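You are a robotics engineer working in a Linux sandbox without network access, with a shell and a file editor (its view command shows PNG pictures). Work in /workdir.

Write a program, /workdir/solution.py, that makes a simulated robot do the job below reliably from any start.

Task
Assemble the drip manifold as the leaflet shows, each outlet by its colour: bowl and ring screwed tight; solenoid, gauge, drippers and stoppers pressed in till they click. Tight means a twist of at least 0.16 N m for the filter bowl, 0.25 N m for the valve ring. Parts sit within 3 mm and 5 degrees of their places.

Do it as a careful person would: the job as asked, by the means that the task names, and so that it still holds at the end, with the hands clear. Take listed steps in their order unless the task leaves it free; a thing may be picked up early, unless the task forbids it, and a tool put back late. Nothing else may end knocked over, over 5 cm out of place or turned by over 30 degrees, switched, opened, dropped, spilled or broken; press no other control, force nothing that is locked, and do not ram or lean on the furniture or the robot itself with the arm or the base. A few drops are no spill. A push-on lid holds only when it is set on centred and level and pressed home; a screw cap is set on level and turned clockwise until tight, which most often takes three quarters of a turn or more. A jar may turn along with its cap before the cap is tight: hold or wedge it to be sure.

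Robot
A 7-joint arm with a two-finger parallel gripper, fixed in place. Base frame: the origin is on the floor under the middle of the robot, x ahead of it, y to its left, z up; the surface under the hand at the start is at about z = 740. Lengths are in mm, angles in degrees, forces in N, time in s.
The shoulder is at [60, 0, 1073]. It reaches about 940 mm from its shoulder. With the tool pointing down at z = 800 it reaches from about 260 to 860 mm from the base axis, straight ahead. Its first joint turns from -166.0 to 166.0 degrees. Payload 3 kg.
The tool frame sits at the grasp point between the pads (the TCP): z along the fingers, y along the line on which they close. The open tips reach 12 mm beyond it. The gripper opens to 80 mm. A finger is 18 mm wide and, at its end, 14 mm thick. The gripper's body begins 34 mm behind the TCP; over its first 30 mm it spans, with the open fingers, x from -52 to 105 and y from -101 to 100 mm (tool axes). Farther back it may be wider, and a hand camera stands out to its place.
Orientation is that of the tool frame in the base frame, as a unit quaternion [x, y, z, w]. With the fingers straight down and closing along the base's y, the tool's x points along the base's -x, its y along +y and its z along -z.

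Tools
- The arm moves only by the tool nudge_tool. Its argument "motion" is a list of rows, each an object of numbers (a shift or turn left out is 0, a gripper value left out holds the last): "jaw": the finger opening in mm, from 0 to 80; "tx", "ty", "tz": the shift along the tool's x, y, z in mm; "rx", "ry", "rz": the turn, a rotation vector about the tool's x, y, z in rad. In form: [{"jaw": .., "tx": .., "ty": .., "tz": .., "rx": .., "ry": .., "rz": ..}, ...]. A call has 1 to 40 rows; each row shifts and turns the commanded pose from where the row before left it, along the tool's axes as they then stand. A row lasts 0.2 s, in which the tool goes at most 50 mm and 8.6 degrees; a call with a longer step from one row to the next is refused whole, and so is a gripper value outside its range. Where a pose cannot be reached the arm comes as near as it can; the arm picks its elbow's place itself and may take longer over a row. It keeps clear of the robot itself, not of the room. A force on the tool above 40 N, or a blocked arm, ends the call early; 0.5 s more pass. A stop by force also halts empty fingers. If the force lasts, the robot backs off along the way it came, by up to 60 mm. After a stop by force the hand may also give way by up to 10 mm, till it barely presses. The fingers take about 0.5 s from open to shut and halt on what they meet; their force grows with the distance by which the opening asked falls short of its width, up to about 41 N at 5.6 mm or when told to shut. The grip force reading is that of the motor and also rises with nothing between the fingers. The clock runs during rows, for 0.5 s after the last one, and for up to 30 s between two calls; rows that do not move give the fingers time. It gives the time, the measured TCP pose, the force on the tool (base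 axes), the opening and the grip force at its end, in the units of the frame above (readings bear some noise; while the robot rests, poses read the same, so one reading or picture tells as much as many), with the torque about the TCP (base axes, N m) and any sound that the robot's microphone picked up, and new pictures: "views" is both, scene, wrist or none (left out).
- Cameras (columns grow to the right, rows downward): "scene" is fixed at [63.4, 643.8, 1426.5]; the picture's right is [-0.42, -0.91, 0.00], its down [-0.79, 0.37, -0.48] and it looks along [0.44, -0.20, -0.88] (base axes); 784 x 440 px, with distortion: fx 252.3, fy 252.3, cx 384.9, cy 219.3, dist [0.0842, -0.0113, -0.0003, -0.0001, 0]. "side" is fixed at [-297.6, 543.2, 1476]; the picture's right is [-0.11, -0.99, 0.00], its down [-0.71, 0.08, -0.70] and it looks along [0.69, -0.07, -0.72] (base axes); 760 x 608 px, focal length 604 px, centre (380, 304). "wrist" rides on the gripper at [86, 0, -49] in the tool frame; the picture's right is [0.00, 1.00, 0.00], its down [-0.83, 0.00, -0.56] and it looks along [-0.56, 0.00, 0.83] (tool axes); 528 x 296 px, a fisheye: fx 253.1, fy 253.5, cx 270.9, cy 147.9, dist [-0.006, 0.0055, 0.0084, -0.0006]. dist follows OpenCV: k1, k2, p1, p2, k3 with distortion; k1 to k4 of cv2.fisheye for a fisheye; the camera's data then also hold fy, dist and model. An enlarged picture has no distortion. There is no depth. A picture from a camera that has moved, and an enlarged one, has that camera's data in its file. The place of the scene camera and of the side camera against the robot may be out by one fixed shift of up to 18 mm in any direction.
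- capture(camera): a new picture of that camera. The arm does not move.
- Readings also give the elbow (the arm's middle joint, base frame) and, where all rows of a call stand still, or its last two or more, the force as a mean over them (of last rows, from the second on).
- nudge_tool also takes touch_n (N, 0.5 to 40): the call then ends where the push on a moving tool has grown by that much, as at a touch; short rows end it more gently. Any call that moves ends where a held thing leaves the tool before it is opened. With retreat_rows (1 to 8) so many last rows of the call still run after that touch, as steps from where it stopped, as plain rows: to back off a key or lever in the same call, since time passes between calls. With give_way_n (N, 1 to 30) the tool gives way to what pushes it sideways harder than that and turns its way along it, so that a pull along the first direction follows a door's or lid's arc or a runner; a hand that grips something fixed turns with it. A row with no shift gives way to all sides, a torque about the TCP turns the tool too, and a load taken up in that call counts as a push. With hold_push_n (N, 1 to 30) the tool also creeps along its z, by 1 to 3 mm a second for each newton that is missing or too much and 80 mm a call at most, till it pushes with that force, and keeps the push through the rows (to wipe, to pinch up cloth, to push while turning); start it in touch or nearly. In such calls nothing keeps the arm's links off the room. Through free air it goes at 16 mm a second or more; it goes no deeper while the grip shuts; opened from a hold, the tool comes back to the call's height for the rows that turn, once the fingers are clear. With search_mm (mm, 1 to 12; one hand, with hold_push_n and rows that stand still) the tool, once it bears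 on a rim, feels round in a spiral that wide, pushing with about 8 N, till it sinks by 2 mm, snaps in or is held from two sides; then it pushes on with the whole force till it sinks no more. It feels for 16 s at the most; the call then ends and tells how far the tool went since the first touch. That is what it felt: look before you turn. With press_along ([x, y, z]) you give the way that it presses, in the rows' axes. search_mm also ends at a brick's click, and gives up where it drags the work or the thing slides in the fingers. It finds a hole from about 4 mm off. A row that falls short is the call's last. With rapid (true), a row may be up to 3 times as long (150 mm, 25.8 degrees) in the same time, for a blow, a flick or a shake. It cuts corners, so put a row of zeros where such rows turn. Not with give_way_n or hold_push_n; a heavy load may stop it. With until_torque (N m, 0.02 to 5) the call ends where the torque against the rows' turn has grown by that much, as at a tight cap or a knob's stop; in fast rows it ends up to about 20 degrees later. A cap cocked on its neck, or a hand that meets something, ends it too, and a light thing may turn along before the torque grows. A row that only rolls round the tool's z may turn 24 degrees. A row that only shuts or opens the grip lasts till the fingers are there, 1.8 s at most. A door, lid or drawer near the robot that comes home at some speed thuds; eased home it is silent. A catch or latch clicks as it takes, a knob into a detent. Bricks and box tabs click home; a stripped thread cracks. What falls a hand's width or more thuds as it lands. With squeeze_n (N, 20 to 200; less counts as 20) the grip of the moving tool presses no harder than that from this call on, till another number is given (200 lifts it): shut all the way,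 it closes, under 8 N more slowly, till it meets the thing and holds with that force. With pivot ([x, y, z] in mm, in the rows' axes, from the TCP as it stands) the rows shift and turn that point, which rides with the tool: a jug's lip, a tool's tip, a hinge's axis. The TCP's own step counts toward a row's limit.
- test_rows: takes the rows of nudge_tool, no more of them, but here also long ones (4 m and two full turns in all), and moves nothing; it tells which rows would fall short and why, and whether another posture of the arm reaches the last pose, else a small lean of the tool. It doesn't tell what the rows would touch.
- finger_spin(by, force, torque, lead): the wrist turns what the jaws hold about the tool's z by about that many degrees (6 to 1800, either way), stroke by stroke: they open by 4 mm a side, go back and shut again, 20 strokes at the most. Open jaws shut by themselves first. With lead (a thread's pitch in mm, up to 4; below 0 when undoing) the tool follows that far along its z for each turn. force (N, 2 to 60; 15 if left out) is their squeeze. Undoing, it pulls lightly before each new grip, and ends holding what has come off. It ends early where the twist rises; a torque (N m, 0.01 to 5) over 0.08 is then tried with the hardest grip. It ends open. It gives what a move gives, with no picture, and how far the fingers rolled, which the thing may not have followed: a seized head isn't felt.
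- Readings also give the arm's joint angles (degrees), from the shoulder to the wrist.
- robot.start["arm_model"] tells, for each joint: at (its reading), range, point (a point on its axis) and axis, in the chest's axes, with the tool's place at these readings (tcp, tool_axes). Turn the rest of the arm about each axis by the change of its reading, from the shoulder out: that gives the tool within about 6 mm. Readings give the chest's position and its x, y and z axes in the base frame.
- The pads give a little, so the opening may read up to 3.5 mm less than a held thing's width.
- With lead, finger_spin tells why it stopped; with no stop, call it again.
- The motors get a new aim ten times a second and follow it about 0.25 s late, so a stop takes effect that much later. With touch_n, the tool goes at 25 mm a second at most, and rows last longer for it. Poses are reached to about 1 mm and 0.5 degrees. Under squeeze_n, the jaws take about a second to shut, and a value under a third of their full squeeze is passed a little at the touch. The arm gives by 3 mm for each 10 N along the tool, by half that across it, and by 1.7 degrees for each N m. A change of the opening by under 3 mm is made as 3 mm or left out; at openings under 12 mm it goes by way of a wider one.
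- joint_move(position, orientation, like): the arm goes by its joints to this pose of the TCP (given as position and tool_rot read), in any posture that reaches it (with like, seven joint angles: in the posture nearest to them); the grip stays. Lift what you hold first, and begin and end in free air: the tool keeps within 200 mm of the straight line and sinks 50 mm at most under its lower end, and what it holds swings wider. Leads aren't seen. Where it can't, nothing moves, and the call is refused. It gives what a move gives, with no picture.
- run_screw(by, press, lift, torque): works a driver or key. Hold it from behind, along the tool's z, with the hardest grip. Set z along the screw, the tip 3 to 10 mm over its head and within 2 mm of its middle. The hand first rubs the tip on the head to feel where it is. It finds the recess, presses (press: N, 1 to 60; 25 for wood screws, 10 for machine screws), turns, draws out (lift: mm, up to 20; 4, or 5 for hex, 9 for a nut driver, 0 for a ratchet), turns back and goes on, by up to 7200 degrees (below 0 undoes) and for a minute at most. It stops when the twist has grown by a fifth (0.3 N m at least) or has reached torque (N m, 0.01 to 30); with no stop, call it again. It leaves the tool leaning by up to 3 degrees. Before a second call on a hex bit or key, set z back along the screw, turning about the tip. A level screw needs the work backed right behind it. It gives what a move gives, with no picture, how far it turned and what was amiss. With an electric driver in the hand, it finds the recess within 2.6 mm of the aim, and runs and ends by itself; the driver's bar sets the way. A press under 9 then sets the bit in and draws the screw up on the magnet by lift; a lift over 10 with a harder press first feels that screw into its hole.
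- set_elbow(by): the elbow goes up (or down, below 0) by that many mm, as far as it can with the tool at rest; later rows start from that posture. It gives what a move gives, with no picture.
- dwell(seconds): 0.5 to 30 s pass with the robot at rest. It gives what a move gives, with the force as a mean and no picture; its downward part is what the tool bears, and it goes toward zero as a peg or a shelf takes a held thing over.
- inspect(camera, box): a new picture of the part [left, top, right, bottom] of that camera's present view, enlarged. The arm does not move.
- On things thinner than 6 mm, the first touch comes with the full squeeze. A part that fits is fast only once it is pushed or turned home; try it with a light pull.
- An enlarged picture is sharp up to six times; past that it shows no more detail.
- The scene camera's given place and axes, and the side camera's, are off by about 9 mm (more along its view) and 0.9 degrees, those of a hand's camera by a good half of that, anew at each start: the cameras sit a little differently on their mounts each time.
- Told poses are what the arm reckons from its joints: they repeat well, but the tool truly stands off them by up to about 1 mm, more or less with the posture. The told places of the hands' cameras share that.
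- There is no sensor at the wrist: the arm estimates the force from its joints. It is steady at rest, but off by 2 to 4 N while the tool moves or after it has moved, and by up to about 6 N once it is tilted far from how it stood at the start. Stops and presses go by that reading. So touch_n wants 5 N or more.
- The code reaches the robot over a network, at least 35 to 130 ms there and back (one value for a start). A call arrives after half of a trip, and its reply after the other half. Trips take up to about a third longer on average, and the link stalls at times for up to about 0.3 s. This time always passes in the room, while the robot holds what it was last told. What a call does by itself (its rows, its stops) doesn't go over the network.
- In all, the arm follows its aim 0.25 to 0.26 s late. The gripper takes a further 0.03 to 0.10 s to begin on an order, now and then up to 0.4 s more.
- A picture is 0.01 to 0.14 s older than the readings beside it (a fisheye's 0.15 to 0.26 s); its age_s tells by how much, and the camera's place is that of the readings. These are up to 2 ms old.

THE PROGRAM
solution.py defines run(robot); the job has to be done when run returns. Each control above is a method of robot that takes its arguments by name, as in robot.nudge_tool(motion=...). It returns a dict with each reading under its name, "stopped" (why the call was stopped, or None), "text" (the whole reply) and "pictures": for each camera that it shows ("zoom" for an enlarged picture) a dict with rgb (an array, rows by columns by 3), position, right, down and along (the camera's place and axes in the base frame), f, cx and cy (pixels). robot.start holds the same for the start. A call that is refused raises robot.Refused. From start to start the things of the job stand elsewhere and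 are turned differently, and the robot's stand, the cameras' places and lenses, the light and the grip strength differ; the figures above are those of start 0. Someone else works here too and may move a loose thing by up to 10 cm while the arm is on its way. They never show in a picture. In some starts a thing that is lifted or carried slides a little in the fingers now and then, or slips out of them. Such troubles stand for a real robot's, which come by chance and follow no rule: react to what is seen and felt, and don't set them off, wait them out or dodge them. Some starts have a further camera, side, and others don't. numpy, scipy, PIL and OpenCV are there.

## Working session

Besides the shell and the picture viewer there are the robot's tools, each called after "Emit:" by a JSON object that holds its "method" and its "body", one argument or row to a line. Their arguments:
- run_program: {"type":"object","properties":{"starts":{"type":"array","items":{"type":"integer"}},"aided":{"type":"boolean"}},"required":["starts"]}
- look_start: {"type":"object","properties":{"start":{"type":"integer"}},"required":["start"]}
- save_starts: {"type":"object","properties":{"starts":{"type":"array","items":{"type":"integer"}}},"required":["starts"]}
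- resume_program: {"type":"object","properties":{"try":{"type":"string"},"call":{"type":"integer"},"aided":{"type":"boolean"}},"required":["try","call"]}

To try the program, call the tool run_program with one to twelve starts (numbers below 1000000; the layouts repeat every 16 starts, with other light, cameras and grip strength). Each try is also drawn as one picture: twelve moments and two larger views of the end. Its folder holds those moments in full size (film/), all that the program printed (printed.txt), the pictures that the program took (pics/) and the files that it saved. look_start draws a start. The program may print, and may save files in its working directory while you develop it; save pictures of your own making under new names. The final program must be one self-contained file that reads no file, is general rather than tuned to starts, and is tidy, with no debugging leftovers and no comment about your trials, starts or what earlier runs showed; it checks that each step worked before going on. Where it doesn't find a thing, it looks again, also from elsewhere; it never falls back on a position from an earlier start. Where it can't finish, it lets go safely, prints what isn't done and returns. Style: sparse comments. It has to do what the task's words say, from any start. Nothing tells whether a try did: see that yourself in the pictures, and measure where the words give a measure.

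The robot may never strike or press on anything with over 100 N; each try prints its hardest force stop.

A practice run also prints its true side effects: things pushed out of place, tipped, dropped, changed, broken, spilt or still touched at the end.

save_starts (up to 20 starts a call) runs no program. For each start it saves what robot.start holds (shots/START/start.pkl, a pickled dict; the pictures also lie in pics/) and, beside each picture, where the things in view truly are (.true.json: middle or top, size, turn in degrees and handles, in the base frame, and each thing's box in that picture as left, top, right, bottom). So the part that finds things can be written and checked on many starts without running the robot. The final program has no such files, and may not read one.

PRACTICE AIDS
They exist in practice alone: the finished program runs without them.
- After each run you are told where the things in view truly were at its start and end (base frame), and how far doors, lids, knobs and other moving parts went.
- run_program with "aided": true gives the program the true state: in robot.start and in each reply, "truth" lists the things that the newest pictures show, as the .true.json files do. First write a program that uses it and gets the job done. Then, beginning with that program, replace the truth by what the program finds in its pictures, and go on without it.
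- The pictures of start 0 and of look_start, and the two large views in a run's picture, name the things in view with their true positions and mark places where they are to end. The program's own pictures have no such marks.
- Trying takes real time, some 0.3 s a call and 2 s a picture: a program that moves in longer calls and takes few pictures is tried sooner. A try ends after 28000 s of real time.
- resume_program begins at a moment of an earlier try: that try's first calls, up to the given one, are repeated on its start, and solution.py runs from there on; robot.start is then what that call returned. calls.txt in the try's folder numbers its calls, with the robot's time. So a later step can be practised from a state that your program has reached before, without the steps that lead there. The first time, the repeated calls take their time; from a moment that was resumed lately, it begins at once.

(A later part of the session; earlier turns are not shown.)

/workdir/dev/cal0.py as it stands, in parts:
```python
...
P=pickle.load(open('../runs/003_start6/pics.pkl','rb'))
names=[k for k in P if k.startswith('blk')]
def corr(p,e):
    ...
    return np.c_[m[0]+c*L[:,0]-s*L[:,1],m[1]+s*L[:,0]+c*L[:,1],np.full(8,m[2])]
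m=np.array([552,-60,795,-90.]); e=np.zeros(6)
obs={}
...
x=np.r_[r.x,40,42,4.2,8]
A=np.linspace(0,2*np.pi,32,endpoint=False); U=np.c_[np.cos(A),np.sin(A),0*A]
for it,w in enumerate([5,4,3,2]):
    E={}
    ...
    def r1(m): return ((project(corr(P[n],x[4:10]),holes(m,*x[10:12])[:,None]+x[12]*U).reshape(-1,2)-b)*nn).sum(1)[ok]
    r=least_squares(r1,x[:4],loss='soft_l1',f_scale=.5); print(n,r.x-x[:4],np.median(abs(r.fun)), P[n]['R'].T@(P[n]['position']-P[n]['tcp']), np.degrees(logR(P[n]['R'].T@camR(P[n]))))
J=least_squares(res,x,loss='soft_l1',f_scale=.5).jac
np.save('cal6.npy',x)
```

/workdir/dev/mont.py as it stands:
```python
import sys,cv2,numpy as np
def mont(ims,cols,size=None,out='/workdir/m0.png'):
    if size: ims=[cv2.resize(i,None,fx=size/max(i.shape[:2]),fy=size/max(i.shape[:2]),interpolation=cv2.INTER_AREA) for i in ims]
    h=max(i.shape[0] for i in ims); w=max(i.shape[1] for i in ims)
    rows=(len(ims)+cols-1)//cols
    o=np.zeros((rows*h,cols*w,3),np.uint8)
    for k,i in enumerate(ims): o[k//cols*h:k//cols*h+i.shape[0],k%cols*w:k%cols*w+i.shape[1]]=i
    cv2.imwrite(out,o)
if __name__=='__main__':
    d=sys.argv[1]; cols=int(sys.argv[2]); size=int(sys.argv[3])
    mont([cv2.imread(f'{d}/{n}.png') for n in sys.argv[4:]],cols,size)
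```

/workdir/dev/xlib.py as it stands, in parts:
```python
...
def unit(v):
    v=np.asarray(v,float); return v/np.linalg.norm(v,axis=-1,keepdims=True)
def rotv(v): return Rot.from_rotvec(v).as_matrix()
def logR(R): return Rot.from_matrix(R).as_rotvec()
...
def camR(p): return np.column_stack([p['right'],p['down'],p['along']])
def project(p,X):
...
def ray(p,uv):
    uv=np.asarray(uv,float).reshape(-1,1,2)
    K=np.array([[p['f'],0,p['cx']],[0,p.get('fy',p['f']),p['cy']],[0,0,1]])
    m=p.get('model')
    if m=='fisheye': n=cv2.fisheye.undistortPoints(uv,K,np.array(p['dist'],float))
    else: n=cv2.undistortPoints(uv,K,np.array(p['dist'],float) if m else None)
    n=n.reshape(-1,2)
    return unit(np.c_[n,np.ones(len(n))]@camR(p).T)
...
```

Emit:
{"method": "run_program", "body": {
  "starts": [6]
}}

```text
start 6: the program ran to its end; ended at 229 s after 239 calls; force stops 0; side effects: none; picture: runs/004_start6/film.png
truly, at the start (base frame, mm): filter screen middle [666.0, 536.0, 775.0], turned -60.0 degrees; valve diaphragm middle [671.0, 182.0, 749.0], turned -95.0 degrees; diaphragm spring middle [710.0, 330.0, 749.0], turned -179.0 degrees; valve bonnet middle [436.0, 433.0, 756.0], turned -40.0 degrees; filter bowl middle [651.0, 409.0, 763.0], turned 149.0 degrees; valve ring middle [368.0, 248.0, 749.0], turned 130.0 degrees; valve solenoid middle [693.0, -121.0, 753.0], turned -120.0 degrees; pressure gauge middle [762.0, -235.0, 758.0], turned 113.0 degrees; red dripper middle [451.0, 122.0, 750.0], turned 139.0 degrees; blue dripper middle [327.0, -236.0, 750.0], turned -48.0 degrees; black outlet stopper middle [423.0, -51.0, 752.0], turned -57.0 degrees; green dripper middle [778.0, -339.0, 750.0], turned 115.0 degrees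; green dripper middle [684.0, -203.0, 750.0], turned 136.0 degrees; red dripper middle [723.0, -301.0, 750.0], turned -21.0 degrees; blue dripper middle [546.0, -455.0, 750.0], turned -118.0 degrees; black outlet stopper middle [377.0, -80.0, 752.0], turned -77.0 degrees
truly, at the end (base frame, mm): filter screen middle [666.0, 536.0, 775.0], turned -60.0 degrees; valve diaphragm middle [671.0, 182.0, 749.0], turned -95.0 degrees; diaphragm spring middle [710.0, 330.0, 749.0], turned -179.0 degrees; valve bonnet middle [436.0, 433.0, 756.0], turned -40.0 degrees; filter bowl middle [651.0, 409.0, 763.0], turned 149.0 degrees; valve ring middle [368.0, 248.0, 749.0], turned 130.0 degrees; valve solenoid middle [693.0, -121.0, 753.0], turned -120.0 degrees; pressure gauge middle [762.0, -235.0, 758.0], turned 113.0 degrees; red dripper middle [451.0, 122.0, 750.0], turned 139.0 degrees; blue dripper middle [327.0, -236.0, 750.0], turned -48.0 degrees; black outlet stopper middle [423.0, -51.0, 752.0], turned -57.0 degrees; green dripper middle [778.0, -339.0, 750.0], turned 115.0 degrees; green dripper middle [684.0, -203.0, 750.0], turned 136.0 degrees; red dripper middle [723.0, -301.0, 750.0], turned -21.0 degrees; blue dripper middle [546.0, -455.0, 750.0], turned -118.0 degrees; black outlet stopper middle [377.0, -80.0, 752.0], turned -77.0 degrees
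```

```bash
cd /workdir; sed -n 16,36p runs/004_start6/log.txt | sed 's/force.*q:/q:/; s/elbow.*//' | cut -c1-200; python3 dev/mont.py runs/004_start6 2 0 handy handx handyf handxf
```

```text
   err [ 0.  -0.2 -0.1] [-0.11  0.11 -0.11]
nudge 1 {} real 0.51 | time: 15.8; p: [449.8, -0.2, 1000.1]; r: [0.0, 1.0, 0.0, 0.0]; q: [35.6, -26.8, -36.1, 152.4, -19.9, 51.5, 15.2]; 
nudge 1 {} real 0.66 | time: 16.6; p: [449.9, -0.2, 1000.1]; r: [-0.001, 1.0, 0.0, 0.0]; q: [35.6, -26.8, -36.1, 152.4, -19.9, 51.5, 15.2]; 
nudge 1 {} real 1.22 | time: 17.4; p: [449.9, -0.2, 1000.1]; r: [-0.001, 1.0, 0.0, 0.0]; q: [35.6, -26.8, -36.1, 152.4, -19.9, 51.5, 15.2]; 
time: 20.0; position: [449.8, -0.2, 1000.1]; tool_rot: [-0.001, 1.0, 0.0, 0.0]; contact_force: [0.5, 0.3, 0.2]; mean force: [0.62, 0.14, 0.19]; moment: [0.14, 0.07, 0.11]; gripper_width: 79.8; grip_fo
nudge 2 {} real 0.75 | time: 20.9; p: [449.9, -0.2, 1000.1]; r: [-0.001, 1.0, 0.0, 0.0]; q: [35.6, -26.8, -36.1, 152.4, -19.9, 51.5, 15.2]; 
nudge 2 {} real 0.70 | time: 21.9; p: [449.9, -0.2, 1000.1]; r: [0.0, 1.0, 0.0, 0.0]; q: [35.6, -26.8, -36.1, 152.4, -19.9, 51.5, 15.2]; 
nudge 2 {} real 1.52 | time: 22.9; p: [449.9, -0.2, 1000.1]; r: [-0.001, 1.0, 0.0, 0.0]; q: [35.6, -26.8, -36.1, 152.4, -19.9, 51.5, 15.2]; 
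nudge 2 {} real 0.76 | time: 23.8; p: [450.3, 0.8, 1000.0]; r: [-0.001, 1.0, 0.0, 0.0]; q: [35.7, -26.7, -36.0, 152.4, -19.8, 51.4, 15.3]; 
nudge 2 {} real 0.72 | time: 24.8; p: [450.3, 0.7, 1000.0]; r: [-0.001, 1.0, 0.0, 0.0]; q: [35.7, -26.7, -36.0, 152.4, -19.8, 51.4, 15.3]; 
nudge 2 {} real 0.75 | time: 25.7; p: [449.8, 2.1, 1000.0]; r: [-0.001, 1.0, 0.0, 0.0]; q: [35.8, -26.7, -35.9, 152.4, -19.7, 51.4, 15.4]; 
nudge 2 {} real 0.73 | time: 26.7; p: [449.8, 2.0, 1000.0]; r: [-0.001, 1.0, 0.0, 0.0]; q: [35.8, -26.7, -35.9, 152.4, -19.7, 51.4, 15.4]; 
nudge 2 {} real 0.73 | time: 27.6; p: [449.8, 2.0, 1000.0]; r: [-0.001, 1.0, 0.0, 0.0]; q: [35.8, -26.7, -35.9, 152.4, -19.7, 51.4, 15.4]; 
nudge 2 {} real 1.38 | time: 28.6; p: [449.8, 2.0, 1000.0]; r: [-0.001, 1.0, 0.0, 0.0]; q: [35.8, -26.7, -35.9, 152.4, -19.7, 51.4, 15.4]; 
nudge 2 {} real 0.80 | time: 29.6; p: [450.3, 0.6, 999.9]; r: [-0.001, 1.0, 0.0, 0.0]; q: [35.7, -26.7, -36.0, 152.4, -19.8, 51.4, 15.2]; 
nudge 1 {} real 0.81 | time: 30.7; p: [450.3, 0.6, 999.9]; r: [-0.001, 1.0, 0.0, 0.0]; q: [35.7, -26.7, -36.0, 152.4, -19.8, 51.4, 15.2]; 
nudge 1 {} real 0.60 | time: 31.5; p: [450.3, 0.6, 1000.0]; r: [-0.001, 1.0, 0.0, 0.0]; q: [35.7, -26.7, -36.0, 152.4, -19.8, 51.4, 15.2]; 
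zoom fz20 [228.62 206.93 313.18 291.49] 5.17 times; it has an f, cx and cy of its own 1308.9 263.1 -311.0 (528, 528, 3)
nudge 1 {} real 0.72 | time: 32.5; p: [450.3, 0.7, 1000.0]; r: [-0.001, 1.0, 0.0, 0.0]; q: [35.7, -26.7, -36.0, 152.4, -19.8, 51.4, 15.2]; 
nudge 1 {} real 0.62 | time: 33.3; p: [450.3, 0.7, 1000.0]; r: [-0.001, 1.0, 0.0, 0.0]; q: [35.7, -26.7, -36.0, 152.4, -19.8, 51.4, 15.2]; 
zoom fz0 [228.62 206.93 313.18 291.49] 5.17 times; it has an f, cx and cy of its own 1308.9 263.1 -311.0 (528, 528, 3)
```

View /workdir/m0.png

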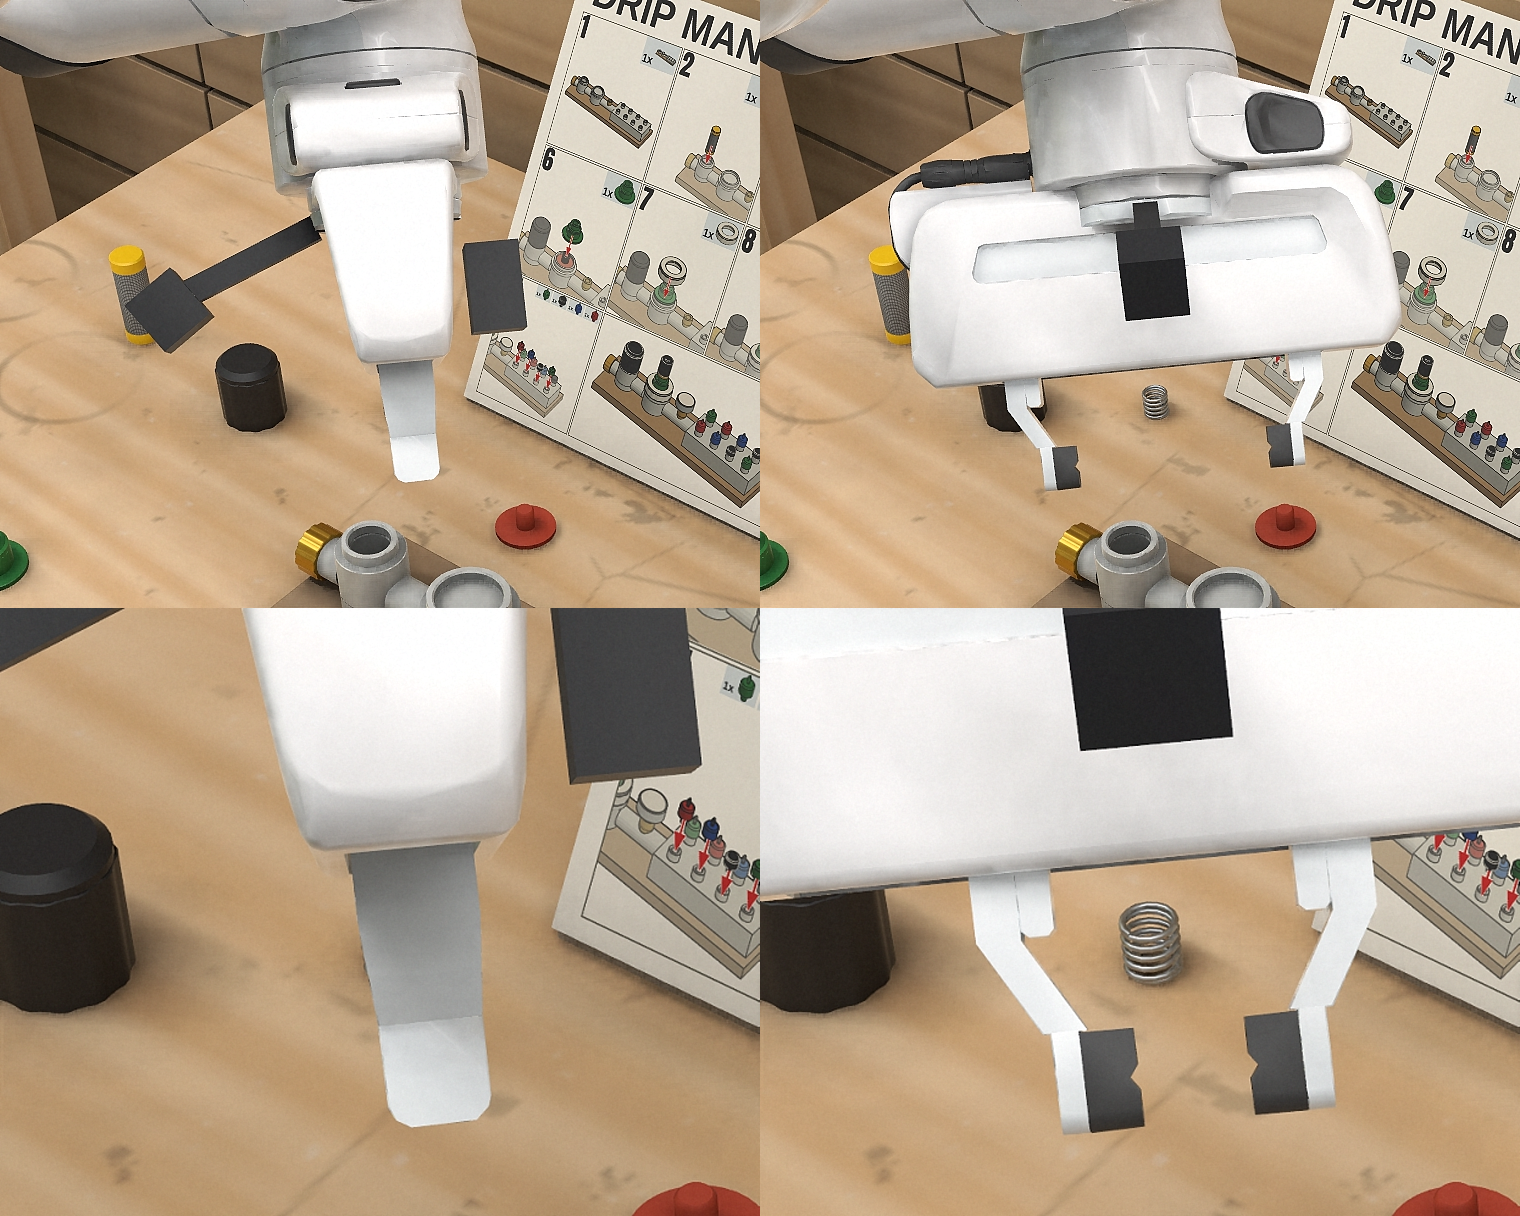

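```bash
cd /workdir/dev; python3 - <<'EOF'
from xlib import *
P=pickle.load(open('../runs/004_start6/pics.pkl','rb'))
def tl(n,uv,ax,val):
    p=P[n]; d=ray(p,uv)@p['R']; o=(np.array(p['position'])-p['tcp'])@p['R']
    return o+d*((val-o[ax])/d[:,ax])[:,None]
print('tip',tl('handy',[[395,482],[440,478],[391,436],[437,434]],1,-50))
print('body',tl('handy',[[360,362],[446,357],[311,180],[452,163]],1,-100))
print('cam',tl('handy',[[168,353],[125,305],[172,267],[214,316],[320,235]],1,-13))
print('box',tl('handy',[[472,332],[527,327],[463,243],[519,239]],1,-30),tl('handy',[[472,332],[527,327],[463,243],[519,239]],1,-15))
print('l7',tl('handy',[[275,185],[485,160],[262,70],[480,40]],1,0))
print('X')
print('fing',tl('handx',[[285,490],[322,488],[508,467],[545,464],[280,448],[247,400],[562,370],[245,382]],0,9))
print('body',tl('handx',[[172,388],[150,365],[152,210],[128,190],[640,330],[620,342],[630,205],[615,178],[590,110],[592,160],[430,75],[270,160],[165,165]],0,5))
print('cam',tl('handx',[[366,320],[430,315],[357,228],[422,222]],0,100))
print('fingf',tl('handxf',[[304,525],[385,518],[373,420],[292,425],[217,335],[209,268],[293,265],[294,327],[496,506],[575,499],[617,298],[370,468]],0,9), P['handxf']['width'])
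EOF
cd ..;  python3 dev/mont.py runs/004_start6 4 400 screen0 dia0 spring0 bonnet0 screen1 dia1 spring1 bonnet1 bowl0 ring0 red0 stop0 bowl1 ring1 red1 stop1
```

```text
tip [[  2.76 -50.    22.23]
 [-15.12 -50.    22.5 ]
 [  2.23 -50.     4.02]
 [-15.91 -50.     5.08]]
body [[  10.38 -100.    -24.49]
 [ -21.33 -100.    -23.25]
 [  20.26 -100.    -91.41]
 [ -31.46 -100.    -93.08]]
cam [[ 87.87 -13.   -38.16]
 [102.35 -13.   -58.85]
 [ 81.86 -13.   -72.15]
 [ 67.71 -13.   -51.16]
 [ 21.36 -13.   -79.51]]
box [[-35.06 -30.   -34.16]
 [-57.5  -30.   -34.04]
 [-35.4  -30.   -69.73]
 [-58.07 -30.   -69.28]] [[-35.73 -15.   -34.74]
 [-58.57 -15.   -34.62]
 [-36.07 -15.   -70.95]
 [-59.15 -15.   -70.5 ]]
l7 [[  37.46    0.   -102.39]
 [ -49.64    0.   -105.09]
 [  37.03    0.   -148.51]
 [ -52.93    0.   -153.45]]
X
fing [[  9.    47.95  22.12]
 [  9.    32.77  22.89]
 [  9.   -45.01  22.25]
 [  9.   -60.62  22.61]
 [  9.    47.86   4.71]
 [  9.    58.78 -16.17]
 [  9.   -71.91 -15.6 ]
 [  9.    58.67 -23.53]]
body [[   5.     88.68  -24.13]
 [   5.     96.28  -34.29]
 [   5.     87.38  -96.14]
 [   5.     95.84 -104.88]
 [   5.   -106.82  -29.05]
 [   5.    -97.86  -24.9 ]
 [   5.   -107.88  -80.82]
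 [   5.   -102.73  -92.37]
 [   5.    -95.19 -120.75]
 [   5.    -93.89 -100.5 ]
 [   5.    -30.93 -140.15]
 [   5.     37.76 -111.83]
 [   5.     79.9  -113.47]]
cam [[100.     5.57 -39.08]
 [100.   -18.01 -38.66]
 [100.     4.9  -72.45]
 [100.   -18.94 -72.48]]
fingf [[  9.    17.5   22.35]
 [  9.     3.26  22.61]
 [  9.     3.35   5.3 ]
 [  9.    17.51   4.73]
 [  9.    28.59 -12.15]
 [  9.    28.57 -23.83]
 [  9.    14.04 -22.92]
 [  9.    15.14 -12.2 ]
 [  9.   -16.39  22.54]
 [  9.   -30.4   22.76]
 [  9.   -41.71 -11.62]
 [  9.     4.85  13.61]] 19.6
```

View /workdir/m0.png

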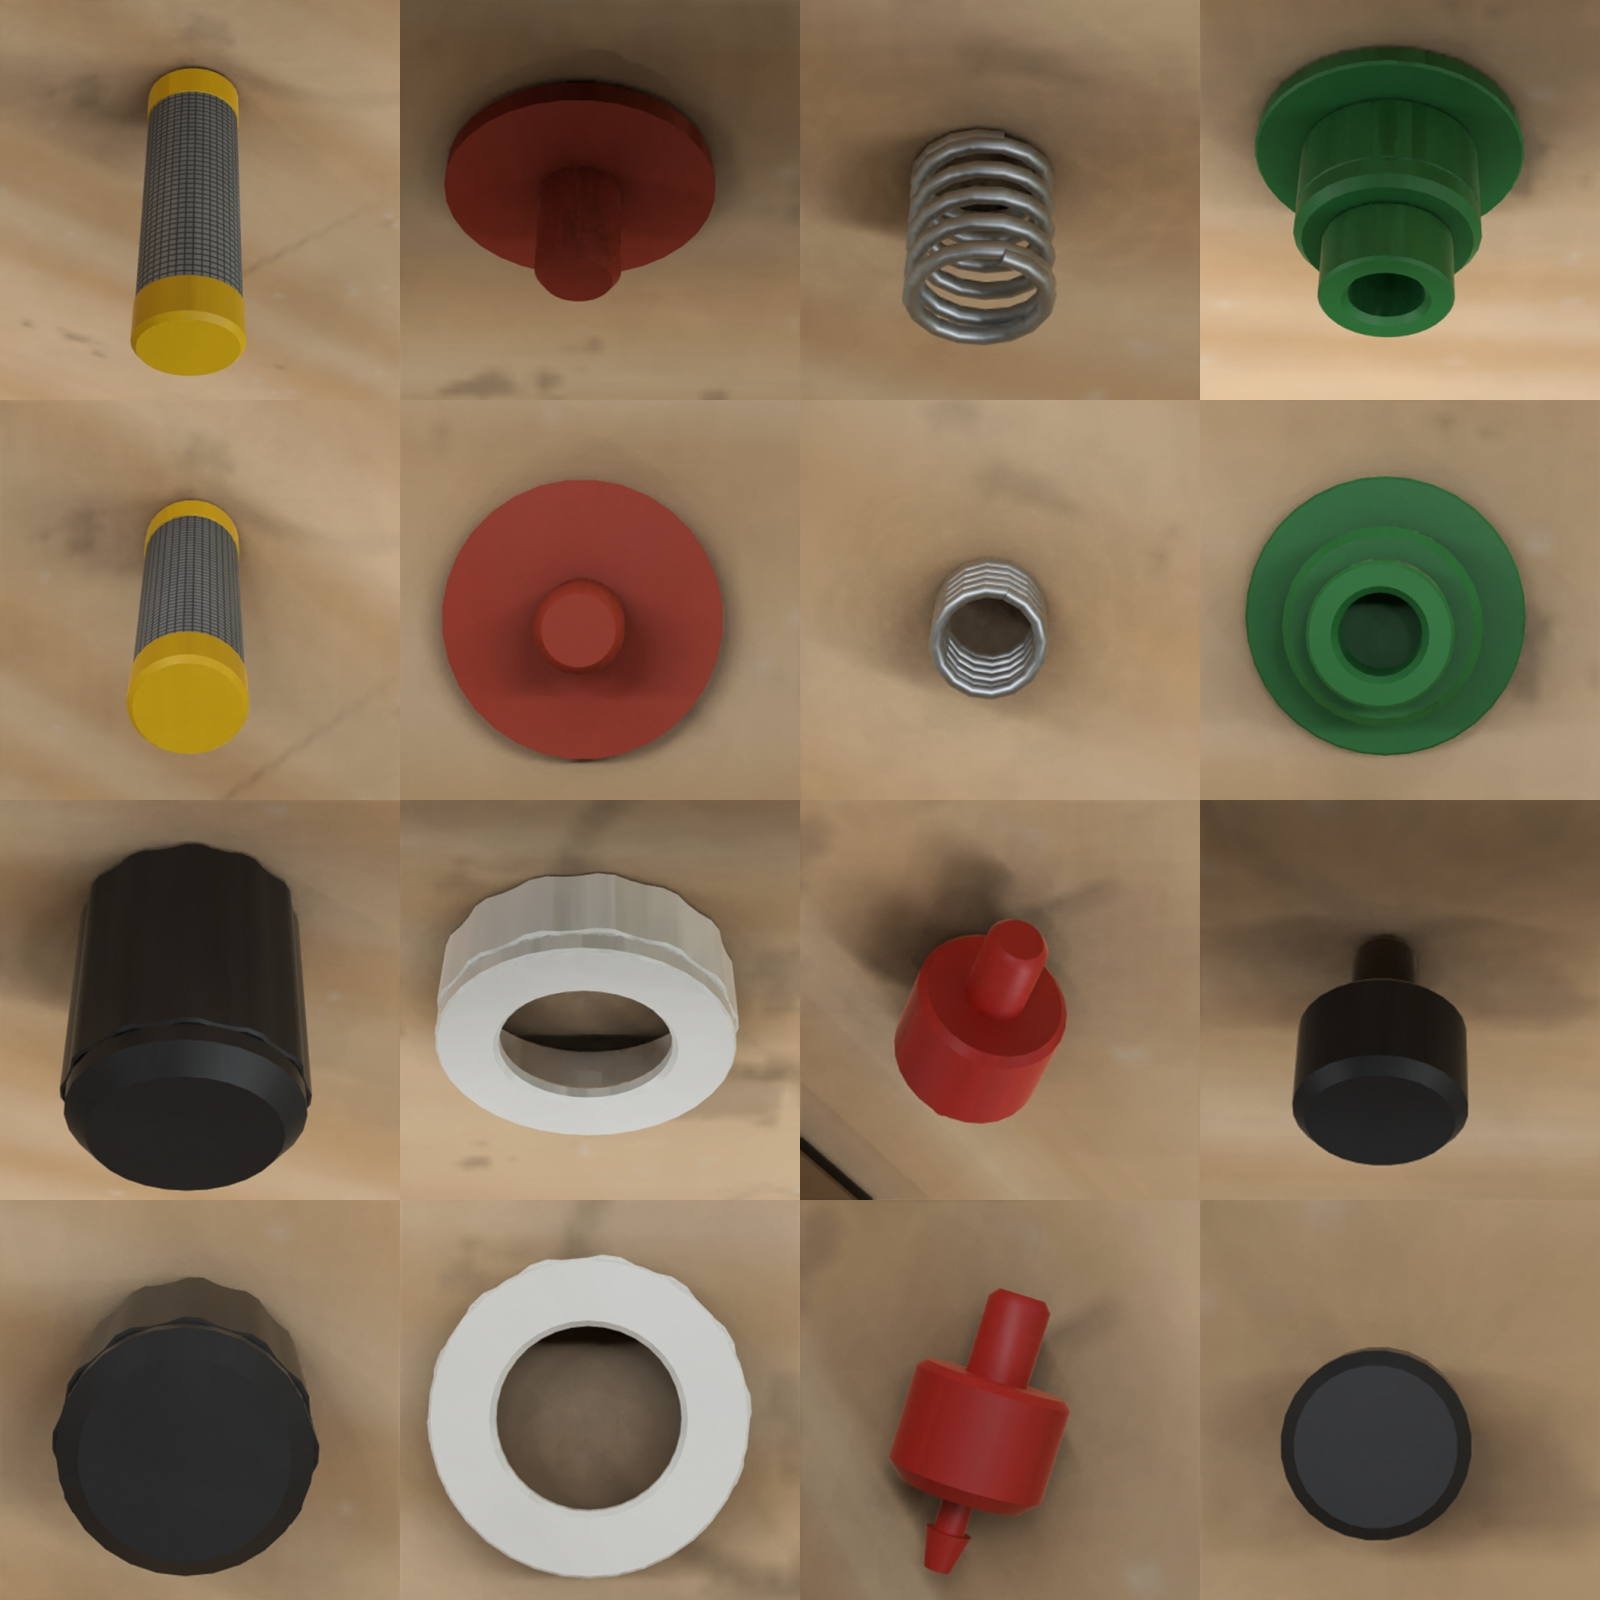

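```bash
cd /workdir;  python3 dev/mont.py runs/004_start6 5 320 sol0 gauge0 green0 out0 gport0 sol1 gauge1 green1 out1 gport1 valve0 filt0 rack80 fz20 f20 valve1 filt1 rack21 fz0 fz40
```

```text
(no output)
```

View /workdir/m0.png

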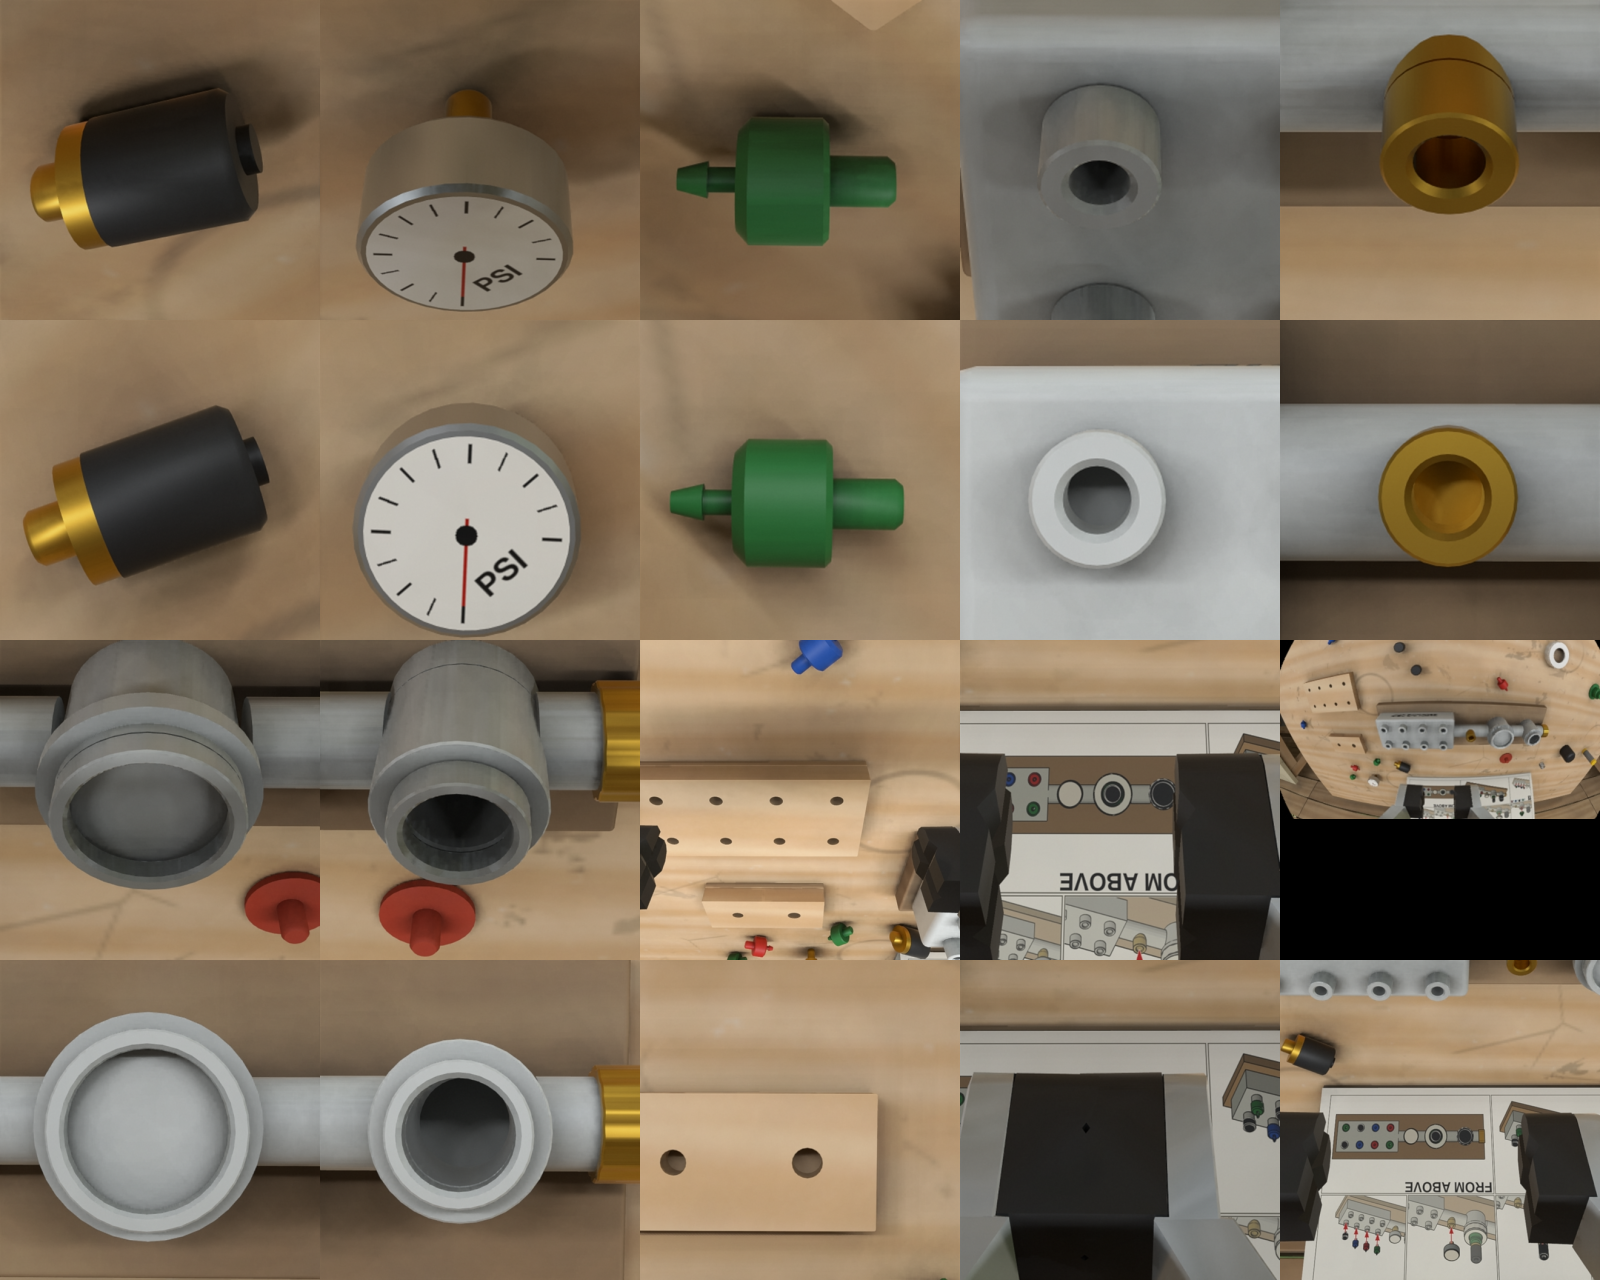

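```bash
cd /workdir/dev; python3 - <<'EOF'
s=open('cal0.py').read()
s=s.replace("names=[k for k in P if k.startswith('blk')]","P.update(pickle.load(open('../runs/004_start6/pics.pkl','rb')))\nnames=[k for k in P if k.startswith('blk')]")
a=s.index("m=np.array([552"); b=s.index("A=np.linspace")
s=s[:a]+"x=np.load('cal6.npy')\n"+s[b:]
s=s.replace("[5,4,3,2]","[8,5,4,3,3]").replace("np.save('cal6.npy',x)","np.save('cal6b.npy',x)").replace(", P[n]['R'].T@(P[n]['position']-P[n]['tcp']), np.degrees(logR(P[n]['R'].T@camR(P[n]))))",")")
open('cal1.py','w').write(s)
EOF
python3 cal1.py
```

```text
[550.77 -60.04 805.41 -90.04   4.63  -3.12   3.93  -0.    -0.75  -0.08  39.95  41.93   4.15   8.  ] 0.23666100681769708 3584
[550.77 -60.04 805.38 -90.01   4.63  -3.14   3.91  -0.01  -0.75  -0.12  39.96  41.93   4.2    8.  ] 0.1651245046099781 3584
[550.77 -60.04 805.38 -90.01   4.62  -3.14   3.91  -0.01  -0.75  -0.12  39.96  41.94   4.2    8.  ] 0.24759621463937825 3584
[550.77 -60.04 805.38 -90.01   4.63  -3.13   3.91  -0.01  -0.75  -0.11  39.96  41.93   4.2    8.  ] 0.24465334071417802 3567
[550.77 -60.04 805.38 -90.01   4.62  -3.13   3.9   -0.    -0.75  -0.11  39.96  41.93   4.2    8.  ] 0.24896627642486863 3567
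blk0 [-0.01  0.16  0.17 -0.02] 0.0910834713038705
blk1 [-0.05 -0.04  0.08 -0.  ] 0.10455779475707293
blk2 [-0.02 -0.   -0.19 -0.04] 0.08478697295853072
blk3 [ 0.02 -0.08 -0.24 -0.  ] 0.1056282519730393
blk4 [ 0.04  0.13  0.13 -0.01] 0.10480125150705648
blk5 [-0.02 -0.11 -0.08  0.01] 0.05886998549881754
blk6 [-0.04 -0.03  0.05 -0.01] 0.12663349698505694
blk7 [-0.09 -0.18 -0.07  0.03] 0.09189356145041944
blk10 [-0.23  0.11 -0.05 -0.  ] 0.1046473860185124
blk11 [-0.09  0.04  0.07  0.  ] 0.06083342779598749
blk12 [ 0.02 -0.06 -0.04 -0.01] 0.10635080149774018
blk13 [ 0.37  0.02 -0.18  0.02] 0.10727488404523133
blk14 [-0.    0.13  0.22  0.02] 0.1029949223305326
blk15 [ 0.09 -0.06  0.03  0.02] 0.06709304920644532
```

```bash
cd /workdir/dev; cat > meas.py <<'EOF'
from xlib import *
from scipy.optimize import least_squares
from scipy.ndimage import map_coordinates, gaussian_filter
from mont import mont
P=pickle.load(open('../runs/004_start6/pics.pkl','rb')); cal=np.load('cal6b.npy')
def corr(p,e=cal[4:10]):
    q=dict(p); C=camR(p); q['position']=np.array(p['position'])+C@e[:3]; C=C@rotv(np.radians(e[3:6]))
    q['right'],q['down'],q['along']=C.T; return q
def rect(p,o,ex,ey,w,h,s=10):
    u,v=np.meshgrid((np.arange(w*s)+.5)/s-w/2,h/2-(np.arange(h*s)+.5)/s)
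    uv=project(p,np.asarray(o)+u[...,None]*ex+v[...,None]*ey).astype(np.float32)-.5
    im=cv2.remap(p['rgb'][:,:,::-1],uv[...,0],uv[...,1],cv2.INTER_CUBIC)
    im=(255*(im/255.)**.6).astype(np.uint8)
    for k in range(-int(w/2),int(w/2)+1):
        x=int((k+w/2)*s); cv2.line(im,(x,0),(x,14 if k%5==0 else 6),(255,0,0),1)
        if k%5==0:
            cv2.putText(im,str(k),(x-8,26),0,.35,(255,0,0)); im[::4,min(x,w*s-1)]=(255,0,0)
    for k in range(-int(h/2),int(h/2)+1):
        y=int((h/2-k)*s); cv2.line(im,(0,y),(14 if k%5==0 else 6,y),(255,0,0),1)
        if k%5==0: cv2.putText(im,str(k),(16,y+4),0,.35,(255,0,0)); im[min(y,h*s-1),::4]=(255,0,0)
    return im
def rad(names,c0,z0,r0,w=3,pol=0,fix=None,arc=None,quiet=False):
    """fit a horizontal circle in several views"""
    x=np.array([*c0,z0,r0],float); A=np.linspace(0,2*np.pi,72,endpoint=False); U=np.c_[np.cos(A),np.sin(A),0*A]
    for ww in (w*2,w,w*.7):
        E=[]
        for n in names:
            p=corr(P[n]); g=gaussian_filter(p['rgb'].astype(float),(1,1,0))
            a=project(p,x[:3]+x[3]*U); t=unit(np.roll(a,-1,0)-np.roll(a,1,0)); nn=np.c_[t[:,1],-t[:,0]]; nn*=np.sign(((a-a.mean(0))*nn).sum(1))[:,None]
            s=np.arange(-ww,ww+.01,.25); S=a[:,None]+s[None,:,None]*nn[:,None]-.5
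            v=np.stack([map_coordinates(g[...,c],[S[...,1],S[...,0]],order=3) for c in range(3)],-1); d=np.gradient(v,axis=1)
            d=pol*d.sum(2) if pol else np.linalg.norm(d,axis=2); k=d.argmax(1)
            E.append((p,a+s[k][:,None]*nn,nn,(k>0)&(k<len(s)-1)&(d.max(1)>.5)))
        def res(y):
            o=[((project(p,y[:3]+y[3]*U)-b)*nn).sum(1)[ok] for p,b,nn,ok in E]
            if fix is not None: o.append(100*(y[:len(fix)]-fix))
            return np.concatenate(o)
        r=least_squares(res,x,loss='cauchy',f_scale=.7); x=r.x
    if not quiet: print(names,x,'%.2f'%np.median(abs(r.fun)),len(r.fun))
    return x
def overlay(n,circles,scale=1):
    p=corr(P[n]); im=(255*(p['rgb'][:,:,::-1]/255.)**.6).astype(np.uint8); A=np.linspace(0,2*np.pi,60,endpoint=False); U=np.c_[np.cos(A),np.sin(A),0*A]
    for c in circles:
        for u,v in project(p,np.array(c[:3])+c[3]*U): cv2.circle(im,(int(u*16-8),int(v*16-8)),10,(255,0,255),-1,cv2.LINE_AA,4)
    return im
EOF
python3 - <<'EOF'
from meas import *
Z=np.array([0,0,1.])
def ax(y): return np.array([np.cos(np.radians(y)),np.sin(np.radians(y)),0])
ims=[]
for n,c,y in [('green1',[684,-203,750],136+90),('green1',[684,-203,750],136),('sol1',[693,-121,753.5],-120-90)]:
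    print(n)
ims.append(rect(corr(P['green1']),[684,-203,750],ax(136),ax(226),52,30))
ims.append(rect(corr(P['sol1']),[693,-121,753.5],ax(-120),ax(-30),56,32))
for n,z in (('valve1',802),('filt1',802),('gport1',800),('out1',805.4)):
    c={'valve1':[551,122],'filt1':[551,202],'gport1':[551,52],'out1':[529.77,-120]}[n]
    ims.append(rect(corr(P[n]),[*c,z],ax(0),ax(90),56 if z==802 else 26,56 if z==802 else 26,9 if z==802 else 18))
mont(ims,3)
EOF
```

```text
green1
green1
sol1
```

View /workdir/m0.png

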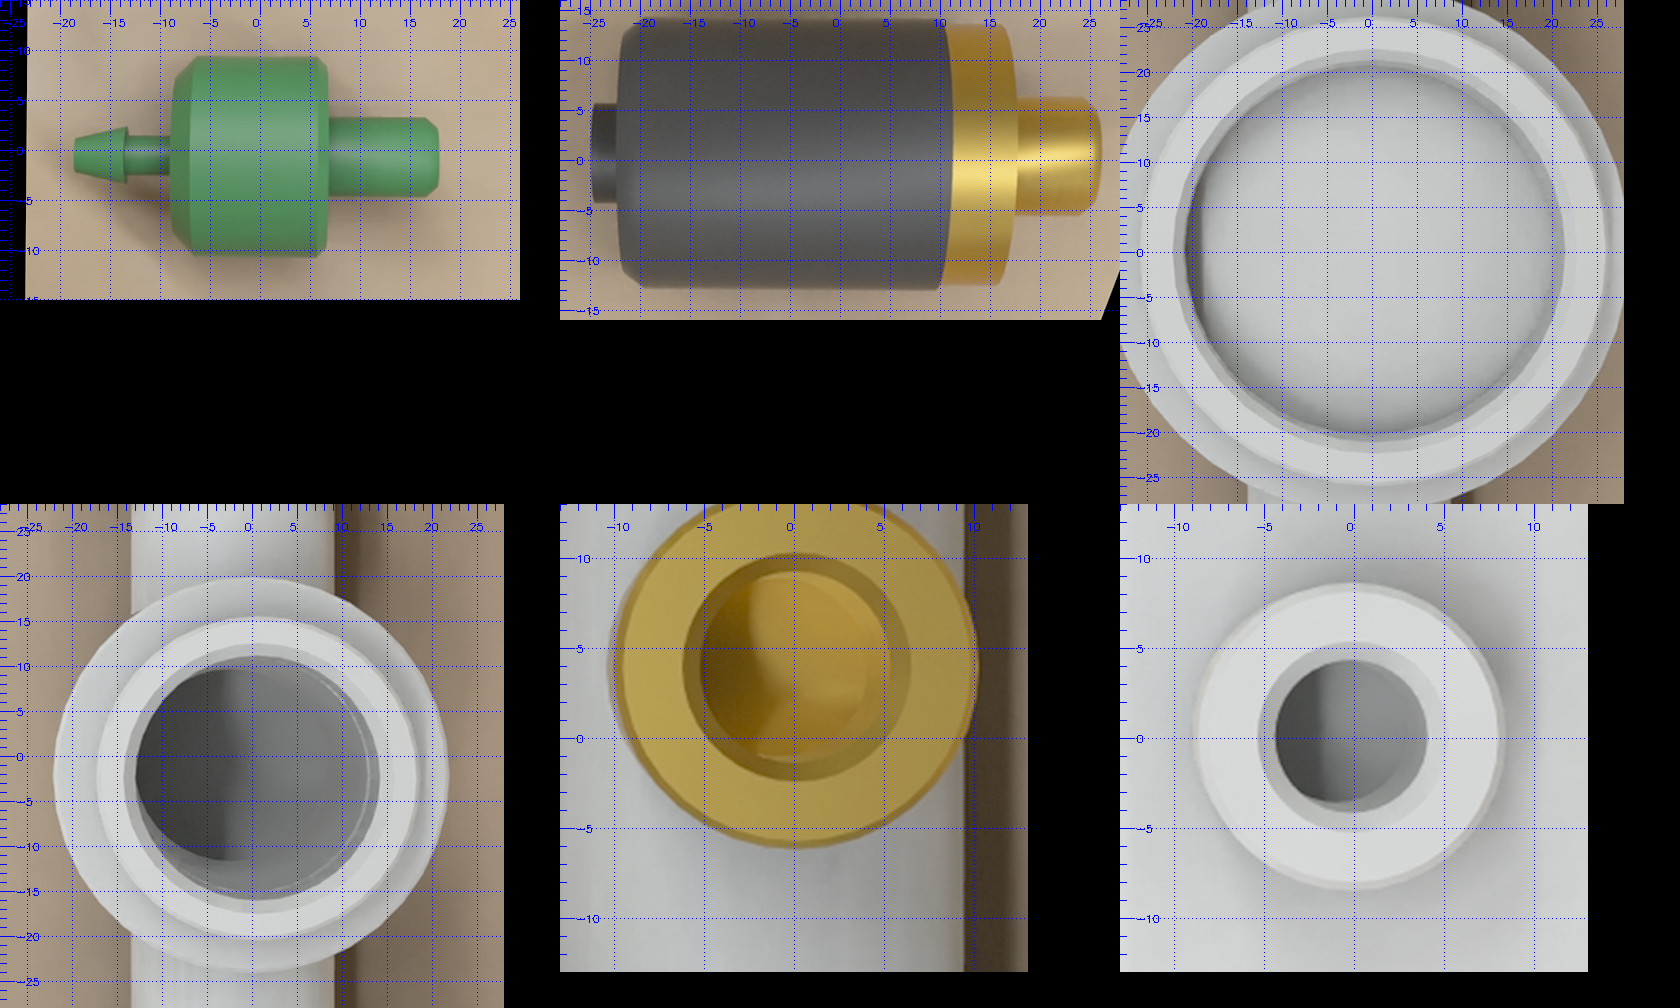

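```bash
cd /workdir/dev; python3 - <<'EOF'
from meas import *
def tri(n0,n1,c,r,zs,pol=0,w=3):
    # scan height using the oblique view
    best=[]
    for z in zs:
        x=rad([n1],c,z,r,w,pol,fix=None,quiet=True) if False else None
    return
V=['valve0','valve1'];F=['filt0','filt1'];G=['gport0','gport1'];O=['out0','out1']
def scan(n,c,r,zs):
    p=corr(P[n]); g=gaussian_filter(p['rgb'].astype(float),(1,1,0)); gx=np.gradient(g,axis=1); gy=np.gradient(g,axis=0); m=np.sqrt(np.sqrt((gx**2+gy**2).sum(2)))
    A=np.linspace(0,2*np.pi,90,endpoint=False); U=np.c_[np.cos(A),np.sin(A),0*A]
    rs=np.arange(r[0],r[1],.1); S=np.zeros((len(zs),len(rs)))
    for i,z in enumerate(zs):
        uv=project(p,np.array([*c,z])+rs[:,None,None]*U)-.5; S[i]=map_coordinates(m,[uv[...,1],uv[...,0]],order=1).mean(1)
    from scipy.ndimage import maximum_filter
    pk=np.argwhere((S==maximum_filter(S,(7,7)))); pk=sorted(pk,key=lambda k:-S[tuple(k)])[:7]
    print(n,[(round(rs[j],1),round(zs[i],1),round(S[i,j],2)) for i,j in pk].__repr__().replace('np.float64',''))
zs=np.arange(780,820,.1)
scan('valve0',[550.8,122],(18,32),zs); scan('filt0',[550.8,200],(11,24),zs); scan('gport0',[550.8,56],(4,12),zs); scan('out0',[529.8,-120.04],(3,10),zs)
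scan('valve1',[550.8,122],(18,32),zs); scan('filt1',[550.8,200],(11,24),zs); scan('gport1',[550.8,56],(4,12),zs); scan('out1',[529.8,-120.04],(3,10),zs)
ims=[]
for n,c,zc,w,h in [('screen0',[666,536],775,40,90),('dia0',[671,182],749,50,56),('spring0',[710,330],749,30,40),('bonnet0',[436,433],756,54,70),('bowl0',[651,409],763,50,80),('ring0',[368,248],749,66,70),('stop0',[423,-51],752,30,40),('gauge0',[762,-235],758,46,66)]:
    p=corr(P[n]); d=np.r_[np.array(c)-p['position'][:2],0]; d=unit(d)
    ims.append(rect(p,[*c,740+int(h/2)-15],np.cross(d,[0,0,1]),np.array([0,0,1.]),w,h+20 if False else h,7))
    print(n,'origin z',740+int(h/2)-15)
mont(ims,4)
EOF
```

```text
valve0 [((20.5), (807.3), (3.72)), ((25.0), (807.9), (3.55)), ((21.4), (808.4), (2.93)), ((22.6), (809.9), (2.69)), ((25.2), (802.4), (2.62)), ((25.7), (803.0), (2.61)), ((27.8), (805.6), (2.54))]
filt0 [((12.9), (809.3), (4.79)), ((22.0), (801.9), (3.33)), ((16.5), (810.5), (3.27)), ((14.1), (810.6), (3.24)), ((17.0), (810.0), (3.24)), ((21.4), (802.4), (3.17)), ((15.1), (811.7), (2.96))]
gport0 [((5.4), (801.1), (3.48)), ((9.6), (802.1), (3.0)), ((10.0), (801.6), (2.93)), ((8.0), (781.6), (2.65)), ((8.4), (782.2), (2.61)), ((7.5), (780.9), (2.54)), ((6.1), (802.1), (2.41))]
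out0 [((4.2), (805.3), (4.72)), ((5.2), (806.4), (2.65)), ((3.0), (803.9), (2.63)), ((8.5), (794.9), (2.25)), ((7.7), (793.3), (2.08)), ((8.5), (805.8), (1.87)), ((5.7), (803.8), (1.81))]
valve1 [((30.4), (796.3), (4.83)), ((30.3), (796.7), (4.82)), ((20.5), (806.3), (4.47)), ((20.4), (806.8), (4.46)), ((25.4), (804.6), (3.87)), ((22.2), (799.2), (3.68)), ((20.9), (798.5), (3.38))]
filt1 [((12.8), (810.5), (6.3)), ((12.7), (811.1), (6.26)), ((21.7), (803.6), (5.7)), ((21.8), (803.1), (5.68)), ((16.9), (809.3), (4.21)), ((12.8), (803.0), (4.04)), ((12.7), (803.5), (4.02))]
gport1 [((9.9), (803.3), (4.79)), ((6.2), (803.7), (4.31)), ((9.9), (800.4), (3.89)), ((10.0), (799.8), (3.88)), ((9.4), (806.7), (3.85)), ((9.5), (806.2), (3.83)), ((9.4), (803.7), (3.68))]
out1 [((4.3), (803.2), (6.08)), ((4.1), (799.2), (3.75)), ((8.6), (803.9), (3.66)), ((8.7), (803.2), (3.66)), ((5.3), (804.3), (3.65)), ((5.0), (797.1), (3.6)), ((8.6), (800.7), (3.53))]
screen0 origin z 770
dia0 origin z 753
spring0 origin z 745
bonnet0 origin z 760
bowl0 origin z 765
ring0 origin z 760
stop0 origin z 745
gauge0 origin z 758
```

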